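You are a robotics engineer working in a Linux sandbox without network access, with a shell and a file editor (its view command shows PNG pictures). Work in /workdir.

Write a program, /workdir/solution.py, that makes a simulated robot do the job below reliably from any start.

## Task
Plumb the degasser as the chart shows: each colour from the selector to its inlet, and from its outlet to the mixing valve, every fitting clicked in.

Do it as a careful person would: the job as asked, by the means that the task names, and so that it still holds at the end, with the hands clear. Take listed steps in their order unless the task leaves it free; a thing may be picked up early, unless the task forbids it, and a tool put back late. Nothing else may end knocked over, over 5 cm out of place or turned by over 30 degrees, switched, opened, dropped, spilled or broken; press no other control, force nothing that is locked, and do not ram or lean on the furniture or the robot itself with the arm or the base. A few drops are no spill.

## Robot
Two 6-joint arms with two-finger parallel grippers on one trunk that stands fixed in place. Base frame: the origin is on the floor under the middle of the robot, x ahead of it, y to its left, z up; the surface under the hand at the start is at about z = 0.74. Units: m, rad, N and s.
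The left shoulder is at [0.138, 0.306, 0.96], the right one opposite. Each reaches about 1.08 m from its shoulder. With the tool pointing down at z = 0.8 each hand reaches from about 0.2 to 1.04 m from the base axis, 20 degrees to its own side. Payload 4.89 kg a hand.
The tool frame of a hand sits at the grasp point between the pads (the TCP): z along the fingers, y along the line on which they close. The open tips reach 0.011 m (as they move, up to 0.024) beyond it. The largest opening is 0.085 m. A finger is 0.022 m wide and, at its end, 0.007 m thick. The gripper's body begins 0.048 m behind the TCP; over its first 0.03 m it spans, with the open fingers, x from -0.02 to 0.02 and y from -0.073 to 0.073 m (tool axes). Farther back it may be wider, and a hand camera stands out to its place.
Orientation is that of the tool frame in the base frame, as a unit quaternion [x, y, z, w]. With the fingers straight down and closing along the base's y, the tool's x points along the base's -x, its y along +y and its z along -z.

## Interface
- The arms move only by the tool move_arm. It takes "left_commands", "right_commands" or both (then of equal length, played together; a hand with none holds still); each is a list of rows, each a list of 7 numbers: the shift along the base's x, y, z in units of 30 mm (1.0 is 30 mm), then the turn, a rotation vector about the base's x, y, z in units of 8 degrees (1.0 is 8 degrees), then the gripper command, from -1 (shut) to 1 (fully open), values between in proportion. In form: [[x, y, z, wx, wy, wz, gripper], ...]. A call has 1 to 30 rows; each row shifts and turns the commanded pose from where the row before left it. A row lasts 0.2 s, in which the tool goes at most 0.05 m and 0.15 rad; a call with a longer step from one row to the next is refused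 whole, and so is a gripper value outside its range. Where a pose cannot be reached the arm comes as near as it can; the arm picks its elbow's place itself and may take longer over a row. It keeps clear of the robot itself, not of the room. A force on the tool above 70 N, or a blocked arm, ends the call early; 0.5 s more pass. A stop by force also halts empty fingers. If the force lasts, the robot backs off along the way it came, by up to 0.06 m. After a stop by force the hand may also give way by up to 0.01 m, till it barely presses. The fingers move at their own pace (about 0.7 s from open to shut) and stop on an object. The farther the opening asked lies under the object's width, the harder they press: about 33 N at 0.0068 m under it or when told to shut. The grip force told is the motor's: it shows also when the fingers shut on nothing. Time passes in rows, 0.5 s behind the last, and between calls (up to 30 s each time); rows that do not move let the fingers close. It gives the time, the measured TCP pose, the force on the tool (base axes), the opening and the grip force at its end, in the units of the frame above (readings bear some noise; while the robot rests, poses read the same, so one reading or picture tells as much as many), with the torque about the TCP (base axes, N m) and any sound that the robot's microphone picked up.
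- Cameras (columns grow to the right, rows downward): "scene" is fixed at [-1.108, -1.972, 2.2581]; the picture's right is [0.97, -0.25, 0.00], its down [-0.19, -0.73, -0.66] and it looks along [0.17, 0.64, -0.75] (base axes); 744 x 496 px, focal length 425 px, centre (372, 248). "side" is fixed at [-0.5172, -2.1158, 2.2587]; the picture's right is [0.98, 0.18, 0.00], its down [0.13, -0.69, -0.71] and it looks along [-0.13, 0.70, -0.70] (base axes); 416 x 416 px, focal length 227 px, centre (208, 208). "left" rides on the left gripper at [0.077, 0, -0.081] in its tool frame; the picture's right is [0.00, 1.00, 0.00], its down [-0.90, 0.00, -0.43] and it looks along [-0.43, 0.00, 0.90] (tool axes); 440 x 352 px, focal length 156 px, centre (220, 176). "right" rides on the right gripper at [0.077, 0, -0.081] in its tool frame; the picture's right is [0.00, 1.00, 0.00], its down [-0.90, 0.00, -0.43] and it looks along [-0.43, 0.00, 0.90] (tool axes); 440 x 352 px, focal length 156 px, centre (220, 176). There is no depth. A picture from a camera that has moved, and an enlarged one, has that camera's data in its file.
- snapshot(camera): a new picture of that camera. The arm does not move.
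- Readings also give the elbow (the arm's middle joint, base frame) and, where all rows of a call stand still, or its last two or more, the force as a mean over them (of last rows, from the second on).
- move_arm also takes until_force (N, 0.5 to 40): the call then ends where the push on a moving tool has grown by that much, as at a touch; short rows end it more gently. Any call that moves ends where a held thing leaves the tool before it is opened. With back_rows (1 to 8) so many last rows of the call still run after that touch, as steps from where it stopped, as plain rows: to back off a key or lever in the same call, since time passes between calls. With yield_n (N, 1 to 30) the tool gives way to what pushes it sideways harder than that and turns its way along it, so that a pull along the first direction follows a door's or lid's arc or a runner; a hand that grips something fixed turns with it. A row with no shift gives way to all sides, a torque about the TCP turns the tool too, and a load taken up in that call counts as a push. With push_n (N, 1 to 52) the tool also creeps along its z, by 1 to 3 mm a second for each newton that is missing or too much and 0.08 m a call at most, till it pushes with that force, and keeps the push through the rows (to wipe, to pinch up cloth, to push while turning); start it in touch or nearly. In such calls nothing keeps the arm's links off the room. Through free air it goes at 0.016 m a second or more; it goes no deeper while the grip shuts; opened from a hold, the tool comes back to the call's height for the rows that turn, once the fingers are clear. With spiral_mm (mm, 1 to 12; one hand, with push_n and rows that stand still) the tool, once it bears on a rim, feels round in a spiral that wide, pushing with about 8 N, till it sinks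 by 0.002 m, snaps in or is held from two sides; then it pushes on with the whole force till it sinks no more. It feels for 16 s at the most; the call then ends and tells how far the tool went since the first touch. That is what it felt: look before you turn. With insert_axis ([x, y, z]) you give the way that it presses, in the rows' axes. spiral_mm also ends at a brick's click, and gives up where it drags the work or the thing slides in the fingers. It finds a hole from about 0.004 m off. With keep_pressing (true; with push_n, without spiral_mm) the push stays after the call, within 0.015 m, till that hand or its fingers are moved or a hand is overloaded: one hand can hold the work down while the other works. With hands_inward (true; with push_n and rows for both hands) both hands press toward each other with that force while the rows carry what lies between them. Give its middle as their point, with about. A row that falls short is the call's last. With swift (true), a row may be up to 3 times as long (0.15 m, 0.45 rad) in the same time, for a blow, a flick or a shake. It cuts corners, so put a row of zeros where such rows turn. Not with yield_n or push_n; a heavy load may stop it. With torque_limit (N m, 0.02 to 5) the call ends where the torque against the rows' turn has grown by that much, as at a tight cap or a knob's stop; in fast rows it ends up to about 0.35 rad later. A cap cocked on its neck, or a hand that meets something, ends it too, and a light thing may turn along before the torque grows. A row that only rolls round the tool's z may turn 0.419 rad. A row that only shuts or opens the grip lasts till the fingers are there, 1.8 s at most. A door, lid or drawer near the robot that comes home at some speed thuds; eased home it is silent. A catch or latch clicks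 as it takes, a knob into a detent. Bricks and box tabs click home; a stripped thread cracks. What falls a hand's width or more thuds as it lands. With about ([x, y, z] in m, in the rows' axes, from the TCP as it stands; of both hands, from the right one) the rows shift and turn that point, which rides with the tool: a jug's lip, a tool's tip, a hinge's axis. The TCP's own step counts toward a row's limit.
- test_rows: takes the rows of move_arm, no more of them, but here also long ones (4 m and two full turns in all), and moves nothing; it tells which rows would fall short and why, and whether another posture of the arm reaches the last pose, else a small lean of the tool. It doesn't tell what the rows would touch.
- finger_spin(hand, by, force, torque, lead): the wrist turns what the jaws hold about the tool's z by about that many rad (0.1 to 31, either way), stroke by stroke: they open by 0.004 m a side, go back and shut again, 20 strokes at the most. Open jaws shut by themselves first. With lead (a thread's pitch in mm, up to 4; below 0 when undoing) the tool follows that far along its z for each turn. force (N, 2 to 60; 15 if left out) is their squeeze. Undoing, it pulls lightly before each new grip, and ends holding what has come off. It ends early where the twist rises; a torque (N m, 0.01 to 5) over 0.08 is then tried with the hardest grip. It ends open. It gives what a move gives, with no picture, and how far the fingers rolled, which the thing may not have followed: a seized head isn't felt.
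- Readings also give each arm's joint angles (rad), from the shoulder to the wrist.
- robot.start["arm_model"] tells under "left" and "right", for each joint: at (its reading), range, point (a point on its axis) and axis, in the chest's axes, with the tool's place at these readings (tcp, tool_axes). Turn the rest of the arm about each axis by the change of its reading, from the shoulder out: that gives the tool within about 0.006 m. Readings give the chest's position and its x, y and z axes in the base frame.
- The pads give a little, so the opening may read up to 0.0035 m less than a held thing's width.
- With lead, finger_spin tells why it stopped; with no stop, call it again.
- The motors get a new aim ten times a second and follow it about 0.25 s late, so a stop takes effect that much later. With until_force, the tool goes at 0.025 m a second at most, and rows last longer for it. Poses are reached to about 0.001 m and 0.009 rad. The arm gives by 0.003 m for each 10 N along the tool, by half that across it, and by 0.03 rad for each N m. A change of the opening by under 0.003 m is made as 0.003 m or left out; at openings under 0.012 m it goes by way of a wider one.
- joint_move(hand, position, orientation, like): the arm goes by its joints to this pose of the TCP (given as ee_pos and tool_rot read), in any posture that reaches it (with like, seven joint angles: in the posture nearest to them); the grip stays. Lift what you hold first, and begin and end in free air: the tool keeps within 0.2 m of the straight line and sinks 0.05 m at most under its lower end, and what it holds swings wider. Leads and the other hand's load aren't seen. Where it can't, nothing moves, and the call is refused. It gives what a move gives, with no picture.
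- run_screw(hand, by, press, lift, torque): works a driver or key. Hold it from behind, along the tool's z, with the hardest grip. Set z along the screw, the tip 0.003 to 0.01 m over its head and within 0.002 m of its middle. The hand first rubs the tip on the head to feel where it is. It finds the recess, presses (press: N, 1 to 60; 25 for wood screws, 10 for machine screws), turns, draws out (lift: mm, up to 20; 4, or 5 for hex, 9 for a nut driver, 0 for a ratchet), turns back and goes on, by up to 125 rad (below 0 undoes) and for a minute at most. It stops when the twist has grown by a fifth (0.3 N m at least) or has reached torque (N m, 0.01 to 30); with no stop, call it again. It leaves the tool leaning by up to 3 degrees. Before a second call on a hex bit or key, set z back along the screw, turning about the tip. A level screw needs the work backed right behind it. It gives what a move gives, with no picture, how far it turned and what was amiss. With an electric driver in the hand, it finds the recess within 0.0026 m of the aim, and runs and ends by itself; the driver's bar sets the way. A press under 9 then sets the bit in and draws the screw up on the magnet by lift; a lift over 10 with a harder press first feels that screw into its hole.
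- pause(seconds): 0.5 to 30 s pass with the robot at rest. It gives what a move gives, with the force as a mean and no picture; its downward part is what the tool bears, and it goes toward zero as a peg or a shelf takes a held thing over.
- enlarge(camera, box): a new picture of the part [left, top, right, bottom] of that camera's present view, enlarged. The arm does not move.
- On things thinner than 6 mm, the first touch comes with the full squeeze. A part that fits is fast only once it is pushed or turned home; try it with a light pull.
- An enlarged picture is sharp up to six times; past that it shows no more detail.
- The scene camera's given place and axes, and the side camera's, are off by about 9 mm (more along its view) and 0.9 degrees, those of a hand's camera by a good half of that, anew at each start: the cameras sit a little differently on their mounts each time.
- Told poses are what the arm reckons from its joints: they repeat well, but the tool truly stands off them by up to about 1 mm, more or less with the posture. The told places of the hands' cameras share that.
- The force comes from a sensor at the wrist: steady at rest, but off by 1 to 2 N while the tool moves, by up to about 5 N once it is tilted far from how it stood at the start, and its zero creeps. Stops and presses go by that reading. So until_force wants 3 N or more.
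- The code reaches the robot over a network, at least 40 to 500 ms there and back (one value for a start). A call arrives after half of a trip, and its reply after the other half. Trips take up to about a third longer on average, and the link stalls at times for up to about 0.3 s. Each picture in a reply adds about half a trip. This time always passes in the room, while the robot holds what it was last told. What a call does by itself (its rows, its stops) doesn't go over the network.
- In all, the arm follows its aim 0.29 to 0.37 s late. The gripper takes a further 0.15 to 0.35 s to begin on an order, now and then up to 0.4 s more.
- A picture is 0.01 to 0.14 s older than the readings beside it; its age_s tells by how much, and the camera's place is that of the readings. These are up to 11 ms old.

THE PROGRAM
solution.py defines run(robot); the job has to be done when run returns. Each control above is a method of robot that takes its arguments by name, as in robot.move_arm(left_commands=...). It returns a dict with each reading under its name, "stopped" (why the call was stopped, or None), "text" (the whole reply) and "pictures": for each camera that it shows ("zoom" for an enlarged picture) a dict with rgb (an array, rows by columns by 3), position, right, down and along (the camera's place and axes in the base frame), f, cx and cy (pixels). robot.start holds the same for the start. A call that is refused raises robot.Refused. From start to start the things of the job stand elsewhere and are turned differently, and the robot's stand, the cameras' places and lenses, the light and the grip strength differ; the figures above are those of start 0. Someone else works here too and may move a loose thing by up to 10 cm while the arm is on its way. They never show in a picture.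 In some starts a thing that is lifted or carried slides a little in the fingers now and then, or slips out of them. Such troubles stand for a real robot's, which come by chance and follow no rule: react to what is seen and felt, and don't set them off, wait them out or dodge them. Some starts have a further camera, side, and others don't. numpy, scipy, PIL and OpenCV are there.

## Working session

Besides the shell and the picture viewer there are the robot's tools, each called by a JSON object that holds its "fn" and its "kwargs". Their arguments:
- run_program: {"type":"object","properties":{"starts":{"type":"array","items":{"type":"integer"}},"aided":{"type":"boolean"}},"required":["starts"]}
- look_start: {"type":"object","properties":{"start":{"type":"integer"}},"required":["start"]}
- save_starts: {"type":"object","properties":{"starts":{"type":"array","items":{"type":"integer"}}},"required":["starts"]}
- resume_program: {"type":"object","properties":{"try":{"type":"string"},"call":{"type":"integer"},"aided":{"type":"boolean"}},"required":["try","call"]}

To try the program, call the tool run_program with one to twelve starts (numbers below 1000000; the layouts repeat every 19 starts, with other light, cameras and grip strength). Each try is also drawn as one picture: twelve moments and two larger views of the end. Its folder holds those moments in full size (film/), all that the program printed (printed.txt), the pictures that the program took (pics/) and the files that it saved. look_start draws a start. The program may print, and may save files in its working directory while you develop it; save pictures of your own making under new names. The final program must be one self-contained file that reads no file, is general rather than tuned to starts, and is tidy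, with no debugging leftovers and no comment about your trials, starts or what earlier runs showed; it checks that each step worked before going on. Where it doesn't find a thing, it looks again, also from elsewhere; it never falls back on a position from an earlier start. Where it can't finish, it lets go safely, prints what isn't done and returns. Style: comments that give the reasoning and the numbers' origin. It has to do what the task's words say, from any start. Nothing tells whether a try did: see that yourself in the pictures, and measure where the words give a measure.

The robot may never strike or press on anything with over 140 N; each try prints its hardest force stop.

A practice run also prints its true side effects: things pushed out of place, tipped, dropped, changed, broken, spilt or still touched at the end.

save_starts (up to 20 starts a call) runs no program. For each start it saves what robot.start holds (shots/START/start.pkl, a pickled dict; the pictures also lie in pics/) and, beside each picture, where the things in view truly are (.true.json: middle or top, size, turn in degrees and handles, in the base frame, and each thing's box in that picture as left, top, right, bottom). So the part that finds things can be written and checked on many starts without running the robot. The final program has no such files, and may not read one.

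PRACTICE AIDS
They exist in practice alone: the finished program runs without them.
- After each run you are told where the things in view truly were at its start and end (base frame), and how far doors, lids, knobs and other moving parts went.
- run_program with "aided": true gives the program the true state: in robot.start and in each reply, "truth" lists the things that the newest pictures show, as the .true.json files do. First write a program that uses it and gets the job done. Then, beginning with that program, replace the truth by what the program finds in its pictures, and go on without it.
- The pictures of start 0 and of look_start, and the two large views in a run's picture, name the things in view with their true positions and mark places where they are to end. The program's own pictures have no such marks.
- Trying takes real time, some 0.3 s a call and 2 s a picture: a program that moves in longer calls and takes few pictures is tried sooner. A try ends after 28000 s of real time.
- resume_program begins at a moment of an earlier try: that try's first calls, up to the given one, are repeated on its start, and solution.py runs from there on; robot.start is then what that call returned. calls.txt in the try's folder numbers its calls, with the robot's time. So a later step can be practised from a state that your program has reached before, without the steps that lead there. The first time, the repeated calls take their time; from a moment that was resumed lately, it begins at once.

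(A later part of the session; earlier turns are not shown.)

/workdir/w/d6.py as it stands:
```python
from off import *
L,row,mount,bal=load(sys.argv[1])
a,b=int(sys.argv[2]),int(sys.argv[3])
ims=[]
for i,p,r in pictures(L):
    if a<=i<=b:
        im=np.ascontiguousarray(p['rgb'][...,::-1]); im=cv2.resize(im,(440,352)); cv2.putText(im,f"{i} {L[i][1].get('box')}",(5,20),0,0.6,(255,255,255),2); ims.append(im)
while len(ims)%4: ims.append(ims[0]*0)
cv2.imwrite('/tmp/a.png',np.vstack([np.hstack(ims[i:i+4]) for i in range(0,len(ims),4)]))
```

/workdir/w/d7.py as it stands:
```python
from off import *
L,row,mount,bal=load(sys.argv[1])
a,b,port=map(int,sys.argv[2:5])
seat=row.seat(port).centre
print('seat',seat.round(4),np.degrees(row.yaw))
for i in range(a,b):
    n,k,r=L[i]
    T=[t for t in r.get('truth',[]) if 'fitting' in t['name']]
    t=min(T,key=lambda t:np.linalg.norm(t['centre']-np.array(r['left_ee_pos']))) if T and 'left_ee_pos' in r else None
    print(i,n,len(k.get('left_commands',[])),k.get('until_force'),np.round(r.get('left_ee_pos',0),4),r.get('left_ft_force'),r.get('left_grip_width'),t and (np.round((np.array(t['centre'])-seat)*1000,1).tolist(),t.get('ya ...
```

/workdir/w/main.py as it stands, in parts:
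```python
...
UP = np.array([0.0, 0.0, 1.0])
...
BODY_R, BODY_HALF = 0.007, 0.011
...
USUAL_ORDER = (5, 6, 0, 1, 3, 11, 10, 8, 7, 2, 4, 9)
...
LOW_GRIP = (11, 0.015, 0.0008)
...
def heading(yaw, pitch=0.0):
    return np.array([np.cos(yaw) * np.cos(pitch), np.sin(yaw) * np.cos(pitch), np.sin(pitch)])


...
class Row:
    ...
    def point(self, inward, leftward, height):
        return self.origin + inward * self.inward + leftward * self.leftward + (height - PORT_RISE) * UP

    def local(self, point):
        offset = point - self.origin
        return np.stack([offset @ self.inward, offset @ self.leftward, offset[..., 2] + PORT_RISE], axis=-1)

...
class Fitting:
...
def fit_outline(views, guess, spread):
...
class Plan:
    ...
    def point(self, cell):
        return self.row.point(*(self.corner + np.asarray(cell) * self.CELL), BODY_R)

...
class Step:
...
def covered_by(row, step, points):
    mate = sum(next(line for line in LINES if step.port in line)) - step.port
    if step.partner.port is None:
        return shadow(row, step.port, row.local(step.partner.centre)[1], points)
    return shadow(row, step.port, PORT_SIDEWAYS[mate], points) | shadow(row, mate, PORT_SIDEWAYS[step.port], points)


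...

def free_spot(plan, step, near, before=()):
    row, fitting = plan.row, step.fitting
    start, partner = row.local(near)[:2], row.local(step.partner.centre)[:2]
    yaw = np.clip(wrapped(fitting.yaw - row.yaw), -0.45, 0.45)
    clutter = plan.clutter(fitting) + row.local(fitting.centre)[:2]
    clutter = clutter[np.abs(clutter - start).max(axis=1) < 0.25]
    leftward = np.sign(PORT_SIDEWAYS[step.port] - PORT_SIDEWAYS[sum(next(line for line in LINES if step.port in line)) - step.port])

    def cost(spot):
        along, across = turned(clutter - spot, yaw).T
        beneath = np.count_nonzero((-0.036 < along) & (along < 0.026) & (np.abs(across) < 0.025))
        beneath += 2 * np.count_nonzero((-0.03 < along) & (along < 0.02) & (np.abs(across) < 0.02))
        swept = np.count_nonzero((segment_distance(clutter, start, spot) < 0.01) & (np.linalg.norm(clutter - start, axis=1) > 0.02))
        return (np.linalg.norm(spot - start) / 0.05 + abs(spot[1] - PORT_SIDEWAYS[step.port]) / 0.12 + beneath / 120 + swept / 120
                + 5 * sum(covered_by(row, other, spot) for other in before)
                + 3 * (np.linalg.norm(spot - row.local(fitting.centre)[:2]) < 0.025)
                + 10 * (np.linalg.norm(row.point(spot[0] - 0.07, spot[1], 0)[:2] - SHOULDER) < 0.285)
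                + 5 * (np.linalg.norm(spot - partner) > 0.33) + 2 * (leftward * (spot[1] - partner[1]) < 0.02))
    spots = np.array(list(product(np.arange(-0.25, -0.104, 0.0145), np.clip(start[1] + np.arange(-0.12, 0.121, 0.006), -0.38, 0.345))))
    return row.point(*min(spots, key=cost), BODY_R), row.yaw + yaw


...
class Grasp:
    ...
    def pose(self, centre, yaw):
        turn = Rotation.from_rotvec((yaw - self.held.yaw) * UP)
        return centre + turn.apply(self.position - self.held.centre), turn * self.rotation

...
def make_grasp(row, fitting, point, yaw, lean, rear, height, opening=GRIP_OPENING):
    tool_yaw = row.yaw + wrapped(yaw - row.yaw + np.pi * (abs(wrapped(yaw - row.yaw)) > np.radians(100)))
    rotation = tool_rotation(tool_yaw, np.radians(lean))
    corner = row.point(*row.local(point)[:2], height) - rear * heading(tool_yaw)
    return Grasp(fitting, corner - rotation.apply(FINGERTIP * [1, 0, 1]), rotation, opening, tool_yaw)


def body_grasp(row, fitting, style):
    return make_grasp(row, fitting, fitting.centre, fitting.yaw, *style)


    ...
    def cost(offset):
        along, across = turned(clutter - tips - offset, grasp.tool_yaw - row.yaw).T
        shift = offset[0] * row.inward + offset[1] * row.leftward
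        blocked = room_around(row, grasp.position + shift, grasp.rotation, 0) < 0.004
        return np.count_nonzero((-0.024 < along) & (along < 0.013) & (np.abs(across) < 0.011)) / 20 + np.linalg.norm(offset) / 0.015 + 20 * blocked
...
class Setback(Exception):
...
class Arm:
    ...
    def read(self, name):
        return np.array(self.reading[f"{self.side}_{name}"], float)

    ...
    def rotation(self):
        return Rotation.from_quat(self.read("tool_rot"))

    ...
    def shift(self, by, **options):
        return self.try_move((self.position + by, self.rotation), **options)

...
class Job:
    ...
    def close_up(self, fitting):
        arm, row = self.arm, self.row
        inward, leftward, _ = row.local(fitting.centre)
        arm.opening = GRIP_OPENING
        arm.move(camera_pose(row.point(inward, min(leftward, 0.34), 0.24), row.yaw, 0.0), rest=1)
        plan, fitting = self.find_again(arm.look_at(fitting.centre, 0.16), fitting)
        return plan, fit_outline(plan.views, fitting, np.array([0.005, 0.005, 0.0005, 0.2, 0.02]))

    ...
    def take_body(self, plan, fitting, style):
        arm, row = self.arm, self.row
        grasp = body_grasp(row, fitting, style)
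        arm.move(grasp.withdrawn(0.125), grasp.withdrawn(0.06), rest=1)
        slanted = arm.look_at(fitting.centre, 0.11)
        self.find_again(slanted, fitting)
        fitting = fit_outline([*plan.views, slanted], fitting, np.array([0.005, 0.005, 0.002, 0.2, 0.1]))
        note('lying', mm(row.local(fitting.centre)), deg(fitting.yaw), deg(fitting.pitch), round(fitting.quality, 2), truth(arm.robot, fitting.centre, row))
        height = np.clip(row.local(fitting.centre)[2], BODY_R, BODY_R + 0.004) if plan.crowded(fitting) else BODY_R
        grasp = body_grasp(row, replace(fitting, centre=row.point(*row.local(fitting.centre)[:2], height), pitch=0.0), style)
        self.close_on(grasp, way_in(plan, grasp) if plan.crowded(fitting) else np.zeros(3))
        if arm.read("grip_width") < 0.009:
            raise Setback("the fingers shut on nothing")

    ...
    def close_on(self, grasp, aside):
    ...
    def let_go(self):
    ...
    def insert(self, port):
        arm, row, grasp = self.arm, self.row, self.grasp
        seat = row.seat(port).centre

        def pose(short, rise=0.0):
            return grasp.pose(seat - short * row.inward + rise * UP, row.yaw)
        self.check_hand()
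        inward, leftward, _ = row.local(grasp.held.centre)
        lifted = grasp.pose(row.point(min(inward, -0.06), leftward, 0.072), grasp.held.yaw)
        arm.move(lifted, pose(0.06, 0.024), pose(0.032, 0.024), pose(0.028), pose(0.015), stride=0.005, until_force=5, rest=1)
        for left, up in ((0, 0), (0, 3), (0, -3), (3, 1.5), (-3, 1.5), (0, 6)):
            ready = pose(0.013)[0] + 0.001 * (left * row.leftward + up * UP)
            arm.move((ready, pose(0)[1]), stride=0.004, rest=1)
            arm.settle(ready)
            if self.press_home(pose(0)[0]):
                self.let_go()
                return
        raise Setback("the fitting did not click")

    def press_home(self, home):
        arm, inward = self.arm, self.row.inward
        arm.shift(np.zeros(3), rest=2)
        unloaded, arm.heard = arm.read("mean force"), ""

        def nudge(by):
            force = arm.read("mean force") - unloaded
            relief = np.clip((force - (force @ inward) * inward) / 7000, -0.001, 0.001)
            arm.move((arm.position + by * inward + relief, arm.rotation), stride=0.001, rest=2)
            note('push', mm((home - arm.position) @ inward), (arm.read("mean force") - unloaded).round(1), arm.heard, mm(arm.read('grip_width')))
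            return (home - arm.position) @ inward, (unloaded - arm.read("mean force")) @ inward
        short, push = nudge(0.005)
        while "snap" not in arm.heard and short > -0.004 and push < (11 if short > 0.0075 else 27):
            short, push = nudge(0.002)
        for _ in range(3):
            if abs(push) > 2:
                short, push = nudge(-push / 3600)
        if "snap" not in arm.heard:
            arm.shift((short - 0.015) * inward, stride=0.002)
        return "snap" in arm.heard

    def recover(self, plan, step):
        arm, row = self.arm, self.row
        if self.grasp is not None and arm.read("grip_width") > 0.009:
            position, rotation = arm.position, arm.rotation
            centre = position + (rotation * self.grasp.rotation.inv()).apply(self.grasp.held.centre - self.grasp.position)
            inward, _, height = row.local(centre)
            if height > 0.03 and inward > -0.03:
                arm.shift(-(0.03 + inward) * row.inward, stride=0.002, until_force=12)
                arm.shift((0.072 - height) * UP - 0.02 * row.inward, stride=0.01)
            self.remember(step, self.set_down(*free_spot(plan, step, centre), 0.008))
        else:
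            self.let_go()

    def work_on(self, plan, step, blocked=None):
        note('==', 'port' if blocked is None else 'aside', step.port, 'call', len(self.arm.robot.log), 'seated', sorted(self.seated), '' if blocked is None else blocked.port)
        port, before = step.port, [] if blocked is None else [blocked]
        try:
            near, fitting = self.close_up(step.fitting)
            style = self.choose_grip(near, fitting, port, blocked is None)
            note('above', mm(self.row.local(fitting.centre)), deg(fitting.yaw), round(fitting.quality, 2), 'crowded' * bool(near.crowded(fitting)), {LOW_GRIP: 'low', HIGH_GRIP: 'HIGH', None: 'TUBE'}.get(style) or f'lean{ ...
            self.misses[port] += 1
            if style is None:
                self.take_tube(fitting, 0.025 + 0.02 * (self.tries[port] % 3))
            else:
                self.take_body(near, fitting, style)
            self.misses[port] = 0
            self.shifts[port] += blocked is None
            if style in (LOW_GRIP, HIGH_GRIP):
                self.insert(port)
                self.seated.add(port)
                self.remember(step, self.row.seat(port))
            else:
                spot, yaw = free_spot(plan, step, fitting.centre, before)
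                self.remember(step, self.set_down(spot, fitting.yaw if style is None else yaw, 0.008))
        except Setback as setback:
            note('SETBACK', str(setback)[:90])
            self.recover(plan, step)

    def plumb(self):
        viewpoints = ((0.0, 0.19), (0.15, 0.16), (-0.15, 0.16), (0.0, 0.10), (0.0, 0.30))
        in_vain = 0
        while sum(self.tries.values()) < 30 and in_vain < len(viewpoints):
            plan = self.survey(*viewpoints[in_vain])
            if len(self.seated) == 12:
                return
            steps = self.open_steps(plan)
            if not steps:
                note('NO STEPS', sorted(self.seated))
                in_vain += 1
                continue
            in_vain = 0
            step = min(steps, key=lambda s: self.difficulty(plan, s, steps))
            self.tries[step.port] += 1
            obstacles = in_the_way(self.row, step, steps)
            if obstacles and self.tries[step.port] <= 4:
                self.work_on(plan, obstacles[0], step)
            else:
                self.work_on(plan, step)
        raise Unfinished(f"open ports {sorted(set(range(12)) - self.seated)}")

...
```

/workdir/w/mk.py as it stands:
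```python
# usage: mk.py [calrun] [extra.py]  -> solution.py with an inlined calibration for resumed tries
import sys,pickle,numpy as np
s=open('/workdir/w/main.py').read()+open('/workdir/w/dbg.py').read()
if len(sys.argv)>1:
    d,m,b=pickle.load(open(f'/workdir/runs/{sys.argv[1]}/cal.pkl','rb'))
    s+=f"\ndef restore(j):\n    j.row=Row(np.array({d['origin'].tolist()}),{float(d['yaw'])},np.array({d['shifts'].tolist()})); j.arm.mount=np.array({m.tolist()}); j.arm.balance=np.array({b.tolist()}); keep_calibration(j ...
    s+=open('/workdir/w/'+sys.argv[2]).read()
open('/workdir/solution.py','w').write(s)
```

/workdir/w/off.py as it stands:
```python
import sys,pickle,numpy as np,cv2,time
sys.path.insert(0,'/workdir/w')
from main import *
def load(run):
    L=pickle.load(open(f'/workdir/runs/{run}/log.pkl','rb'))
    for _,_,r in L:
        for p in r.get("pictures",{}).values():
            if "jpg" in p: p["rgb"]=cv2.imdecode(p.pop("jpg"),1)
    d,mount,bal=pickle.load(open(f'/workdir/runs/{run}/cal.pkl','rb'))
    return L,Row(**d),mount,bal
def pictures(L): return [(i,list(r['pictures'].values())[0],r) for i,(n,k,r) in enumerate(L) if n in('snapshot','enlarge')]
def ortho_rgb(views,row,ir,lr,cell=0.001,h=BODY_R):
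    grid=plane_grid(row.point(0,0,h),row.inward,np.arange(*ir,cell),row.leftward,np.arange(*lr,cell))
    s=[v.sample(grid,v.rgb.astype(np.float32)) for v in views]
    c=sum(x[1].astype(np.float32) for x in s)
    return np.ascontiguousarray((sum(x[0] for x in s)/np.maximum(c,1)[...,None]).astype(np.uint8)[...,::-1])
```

View /tmp/a.png

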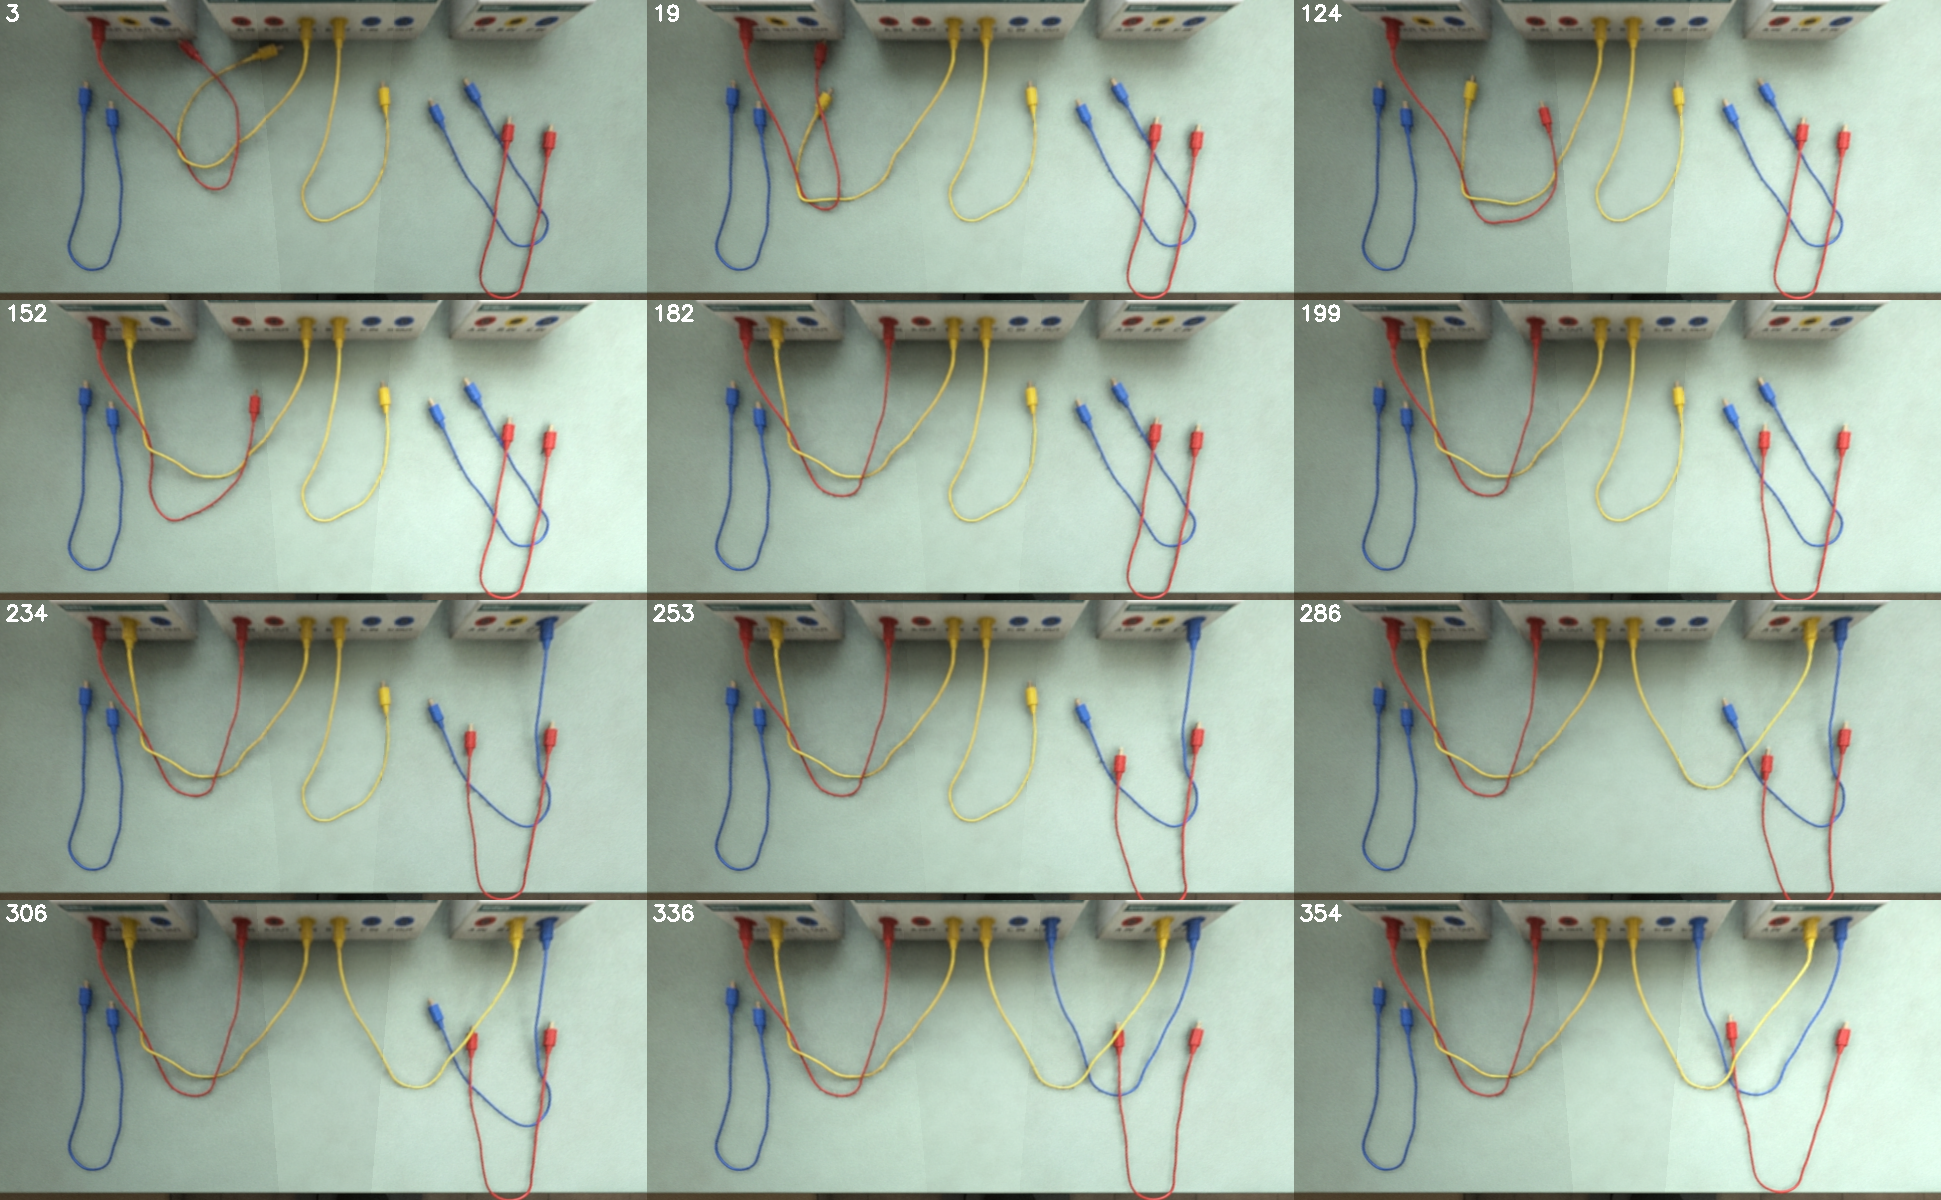

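```bash
cd /workdir/w && grep -A48 "call 21 " ../runs/017_start11/notes.txt | cut -c1-130; python3 d7.py 017_start11 33 50 3 | cut -c1-150; python3 d6.py 017_start11 21 40
```

```text
== port 3 call 21 seated [0, 5, 6] 
above [-20.1, 194.0, 7.2] -5.6 0.9  low
lying [-20.2, 194.1, 8.5] -5.5 -6.9 0.9 ([-19.5, 192.9, 8.0], -5.0, 83)
  settled [-0.1, 0.4, -0.3]
grip 14.0 37.4 [0.13 0.14 1.28] [-0.5, 0.4, -0.7]
hand 0.62 0.0 ([0.6, -0.4, 0.9], 0, 82)
  settled [-0.3, -0.0, 0.1]
push 8.1 [-0.7  0.   0.3]  13.6
push 7.3 [-5.1 -1.2  3.2]  13.6
push 6.0 [-7.3 -0.5  3.9]  13.6
push 5.8 [-11.5  -0.8   2.9]  13.6
push 5.0 [-17.3  -0.2   3.7]  13.6
push 4.6 [-21.   -1.    2.1]  13.6
push 4.2 [-26.7  -0.2   3.2]  13.6
push 3.8 [-29.8  -0.8   4. ]  13.6
push 4.1 [-6.8 -3.2 -3.3]  13.6
push 4.2 [-1.6 -1.7 -4.3]  13.6
  settled [0.7, 0.1, -0.1]
push 9.3 [-0.5  0.  -0.1]  13.6
push 8.0 [-5.  -2.5 -1.5]  13.6
push 6.8 [-4.6 -0.9 -1.1]  13.6
push 5.9 [-9.9 -1.   0.4]  13.6
push 5.5 [-14.9   0.1   1.4]  13.6
push 5.3 [-20.7  -0.8   2.2]  13.6
push 4.9 [-24.4   0.9   3. ]  13.6
push 4.2 [-29.7  -0.6   4.4]  13.6
push 4.5 [-4.4 -2.1 -5.5]  13.6
push 4.6 [-2.2 -1.6 -4.2]  13.6
push 4.6 [-2.2 -1.5 -4.3]  13.6
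  settled [0.1, -0.4, 0.2]
push 8.8 [-1.8  0.2 -0.8]  13.6
push 8.7 [-10.1   0.7   1.2]  13.6
push 8.6 [-14.3   2.2   2.3]  13.6
push 8.8 [-4.2 -0.4 -0.6]  13.6
push 8.9 [-1.3  0.1 -0.6]  13.6
  settled [0.1, -0.4, 0.2]
push 8.9 [-2.5 -0.4  0.4]  13.6
push 8.8 [-7.2  0.7  1.5]  13.6
push 8.7 [-12.1  -0.6   2.8]  13.6
push 8.8 [-6.3 -1.3  0.8]  13.6
push 8.8 [-0.9 -0.1 -0.1]  13.6
  settled [-0.4, 0.4, -0.5]
push 8.6 [-0.1  0.1  0. ]  13.6
push 8.1 [-6.6  4.4  2.2]  13.6
push 6.3 [-6.1  3.2  2.2]  13.6
push 5.7 [-9.6  2.6  2.8]  13.6
push 5.5 [-15.5   0.9   1.6]  13.6
push 5.2 [-21.5   1.8   2.7]  13.6
push 4.7 [-26.6  -0.1   3.9]  13.6
seat [0.5606 0.2161 0.788 ] 0.05195932375193447
33 move_arm 30 5 [0.4954 0.2494 0.8312] [0.2, 0.3, 0.4] 0.0136 ([-54.6, 32.9, 26.0], 89.0, 81) 
34 move_arm 22 5 [0.5367 0.2155 0.8076] [-0.3, -0.3, 0.2] 0.0136 ([-13.6, -1.1, 2.0], 91.0, 81) 
35 move_arm 2 None [0.5386 0.2161 0.8067] [-0.2, -0.2, 0.4] 0.0136 ([-12.6, -0.1, 1.0], 91.0, 81) 
36 move_arm 3 None [0.5387 0.2162 0.8069] [-0.2, 0.1, 0.4] 0.0136 ([-11.6, -0.1, 1.0], 91.0, 81) 
37 move_arm 8 None [0.5432 0.2163 0.807 ] [-1.2, -0.1, 0.8] 0.0136 ([-7.6, -0.1, 1.0], 91.0, 81) 
38 move_arm 5 None [0.544  0.2153 0.8082] [-4.6, -1.2, 3.2] 0.0136 ([-6.6, -1.1, 3.0], 91.0, 83) 
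39 move_arm 5 None [0.5453 0.2153 0.808 ] [-7.6, -0.4, 4.2] 0.0136 ([-5.6, -1.1, 3.0], 91.0, 83) 
40 move_arm 5 None [0.5455 0.2153 0.8082] [-11.8, -0.7, 3.2] 0.0136 ([-5.6, -1.1, 3.0], 91.0, 82) 
41 move_arm 5 None [0.5463 0.2156 0.8086] [-17.6, -0.2, 4.0] 0.0136 ([-4.6, -1.1, 3.0], 91.0, 82) 
42 move_arm 5 None [0.5467 0.2155 0.8086] [-21.7, -1.3, 2.2] 0.0136 ([-4.6, -1.1, 3.0], 91.0, 82) 
43 move_arm 5 None [0.5471 0.2154 0.8086] [-27.2, -0.3, 3.2] 0.0136 ([-3.6, -1.1, 3.0], 91.0, 81) 
44 move_arm 5 None [0.5475 0.2155 0.8087] [-30.0, -0.9, 4.1] 0.0136 ([-3.6, -1.1, 3.0], 91.0, 81) 
45 move_arm 11 None [0.5472 0.2155 0.8082] [-6.6, -3.6, -3.2] 0.0136 ([-3.6, -1.1, 3.0], 91.0, 82) 
46 move_arm 5 None [0.5471 0.2155 0.8081] [-1.8, -1.8, -4.0] 0.0136 ([-3.6, -1.1, 2.0], 91.0, 82) 
47 move_arm 6 None [0.5377 0.2153 0.8106] [0.8, -0.2, 0.4] 0.0136 ([-12.6, -1.1, 5.0], 91.0, 83) 
48 move_arm 2 None [0.5375 0.2163 0.8095] [0.5, 0.0, 0.2] 0.0136 ([-13.6, -0.1, 4.0], 91.0, 83) 
49 move_arm 2 None [0.5383 0.2166 0.8095] [0.4, -0.2, 0.7] 0.0136 ([-12.6, -0.1, 4.0], 91.0, 83) 
```

View /tmp/a.png

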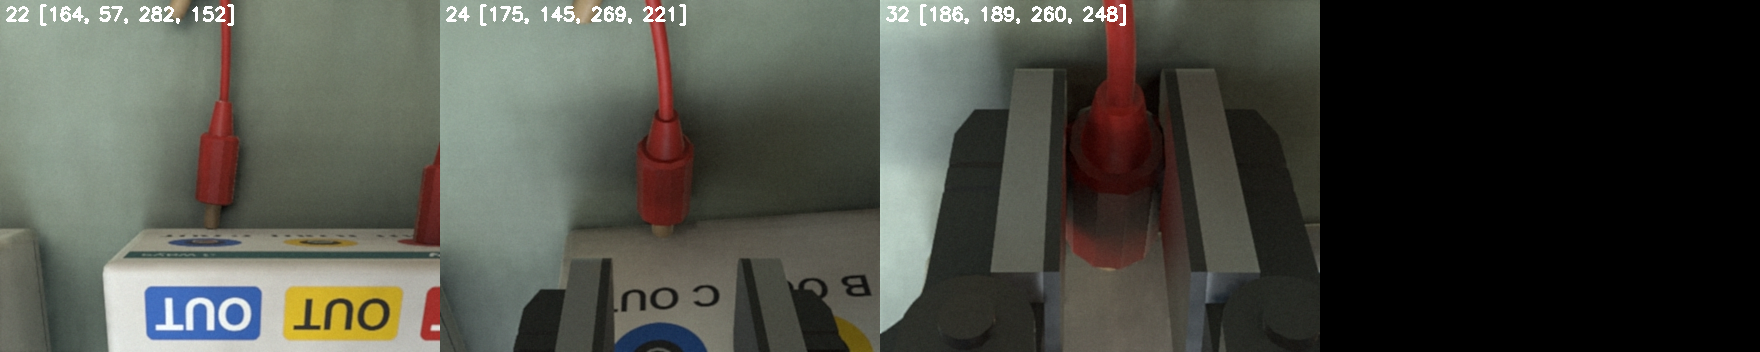

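```bash
cd /workdir/w && cat > ed.py <<'E'
class Ed:
    def __init__(s,f='/workdir/w/main.py'): s.f=f; s.s=open(f).read()
    def rep(s,a,b):
        assert s.s.count(a)==1,(s.s.count(a),a)
        s.s=s.s.replace(a,b)
    def between(s,a,b,new):
        i=s.s.index(a); j=s.s.index(b,i); s.s=s.s[:i]+new+s.s[j:]
    def save(s): open(s.f,'w').write(s.s)
E
python3 - <<'E'
from ed import Ed
e=Ed()
e.rep('''        turn = Rotation.from_rotvec((yaw - self.held.yaw) * UP)
''','''        turn = Rotation.from_euler("ZYZ", [yaw, self.held.pitch, -self.held.yaw])
''')
e.rep('''    return make_grasp(row, fitting, fitting.centre, fitting.yaw, *style)''','''    lean, rear, height = style
    return make_grasp(row, fitting, fitting.centre, fitting.yaw, lean + max(np.degrees(fitting.pitch), 0), rear, height)''')
e.between("        height = np.clip(row.local(fitting.centre)[2]","        self.close_on(grasp, way_in",'''        if abs(fitting.pitch) < np.radians(2.5) and row.local(fitting.centre)[2] < BODY_R + 0.0015:
            fitting = replace(fitting, centre=row.point(*row.local(fitting.centre)[:2], BODY_R), pitch=0.0)
        grasp = body_grasp(row, fitting, style)
''')
e.rep("        return plan, fit_outline(plan.views, fitting, np.array([0.005, 0.005, 0.0005, 0.2, 0.02]))","        return plan, fit_outline(plan.views, fitting, np.array([0.005, 0.005, 0.0005, 0.2, 0.02]))")
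e.rep('''            if self.press_home(pose(0)[0]):
                self.let_go()
                return
        raise Setback("the fitting did not click")
''','''            if self.press_home(pose(0)[0]):
                self.let_go()
                return
        raise Setback("the nose did not find the port")
''')
e.rep('''        if "snap" not in arm.heard:
            arm.shift((short - 0.015) * inward, stride=0.002)
        return "snap" in arm.heard
''','''        if "snap" in arm.heard or short < 0.001:
            return True
        arm.shift((short - 0.015) * inward, stride=0.002)
        if short < 0.007:
            raise Setback("the fitting jams in the port")
        return False
''')
e.rep("def free_spot(plan, step, near, before=()):","def free_spot(plan, step, near, steps, blocked):")
e.rep("                + 5 * sum(covered_by(row, other, spot) for other in before)\n","                + sum((5 if other is blocked else 1.2) * covered_by(row, other, spot) for other in before)\n")
e.rep("    def cost(spot):\n","    before = [other for other in steps if other is blocked or (USUAL_ORDER.index(other.port) < USUAL_ORDER.index(step.port) and other.fitting is not step.partner)]\n\n    def cost(spot):\n")
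e.rep("def recover(self, plan, step):","def recover(self, plan, step, steps):")
e.rep("*free_spot(plan, step, centre), 0.008","*free_spot(plan, step, centre, steps, None), 0.008")
e.rep("def work_on(self, plan, step, blocked=None):","def work_on(self, plan, step, steps, blocked=None):")
e.rep("        port, before = step.port, [] if blocked is None else [blocked]\n","        port = step.port\n")
e.rep("free_spot(plan, step, fitting.centre, before)","free_spot(plan, step, fitting.centre, steps, blocked)")
e.rep("self.recover(plan, step)","self.recover(plan, step, steps)")
e.rep("self.work_on(plan, obstacles[0], step)","self.work_on(plan, obstacles[0], steps, step)")
e.rep("self.work_on(plan, step)","self.work_on(plan, step, steps)")
e.rep("< 30 and in_vain","< 34 and in_vain")
e.save()
E
python3 - <<'E'
import sys; sys.path.insert(0,'/workdir/w')
from main import *
f=Fitting(0,np.array([.5,.1,.748]),0.5,-0.12); row=Row(np.array([.6,.1,.788]),0.0,np.zeros((3,2)))
g=body_grasp(row,f,LOW_GRIP); p,R=g.pose(np.zeros(3),0.1); print((R*g.rotation.inv()).apply(f.axis),heading(0.1))
E
python3 mk.py
```

```text
[ 9.95004165e-01  9.98334166e-02 -6.71587962e-18] [0.99500417 0.09983342 0.        ]
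```

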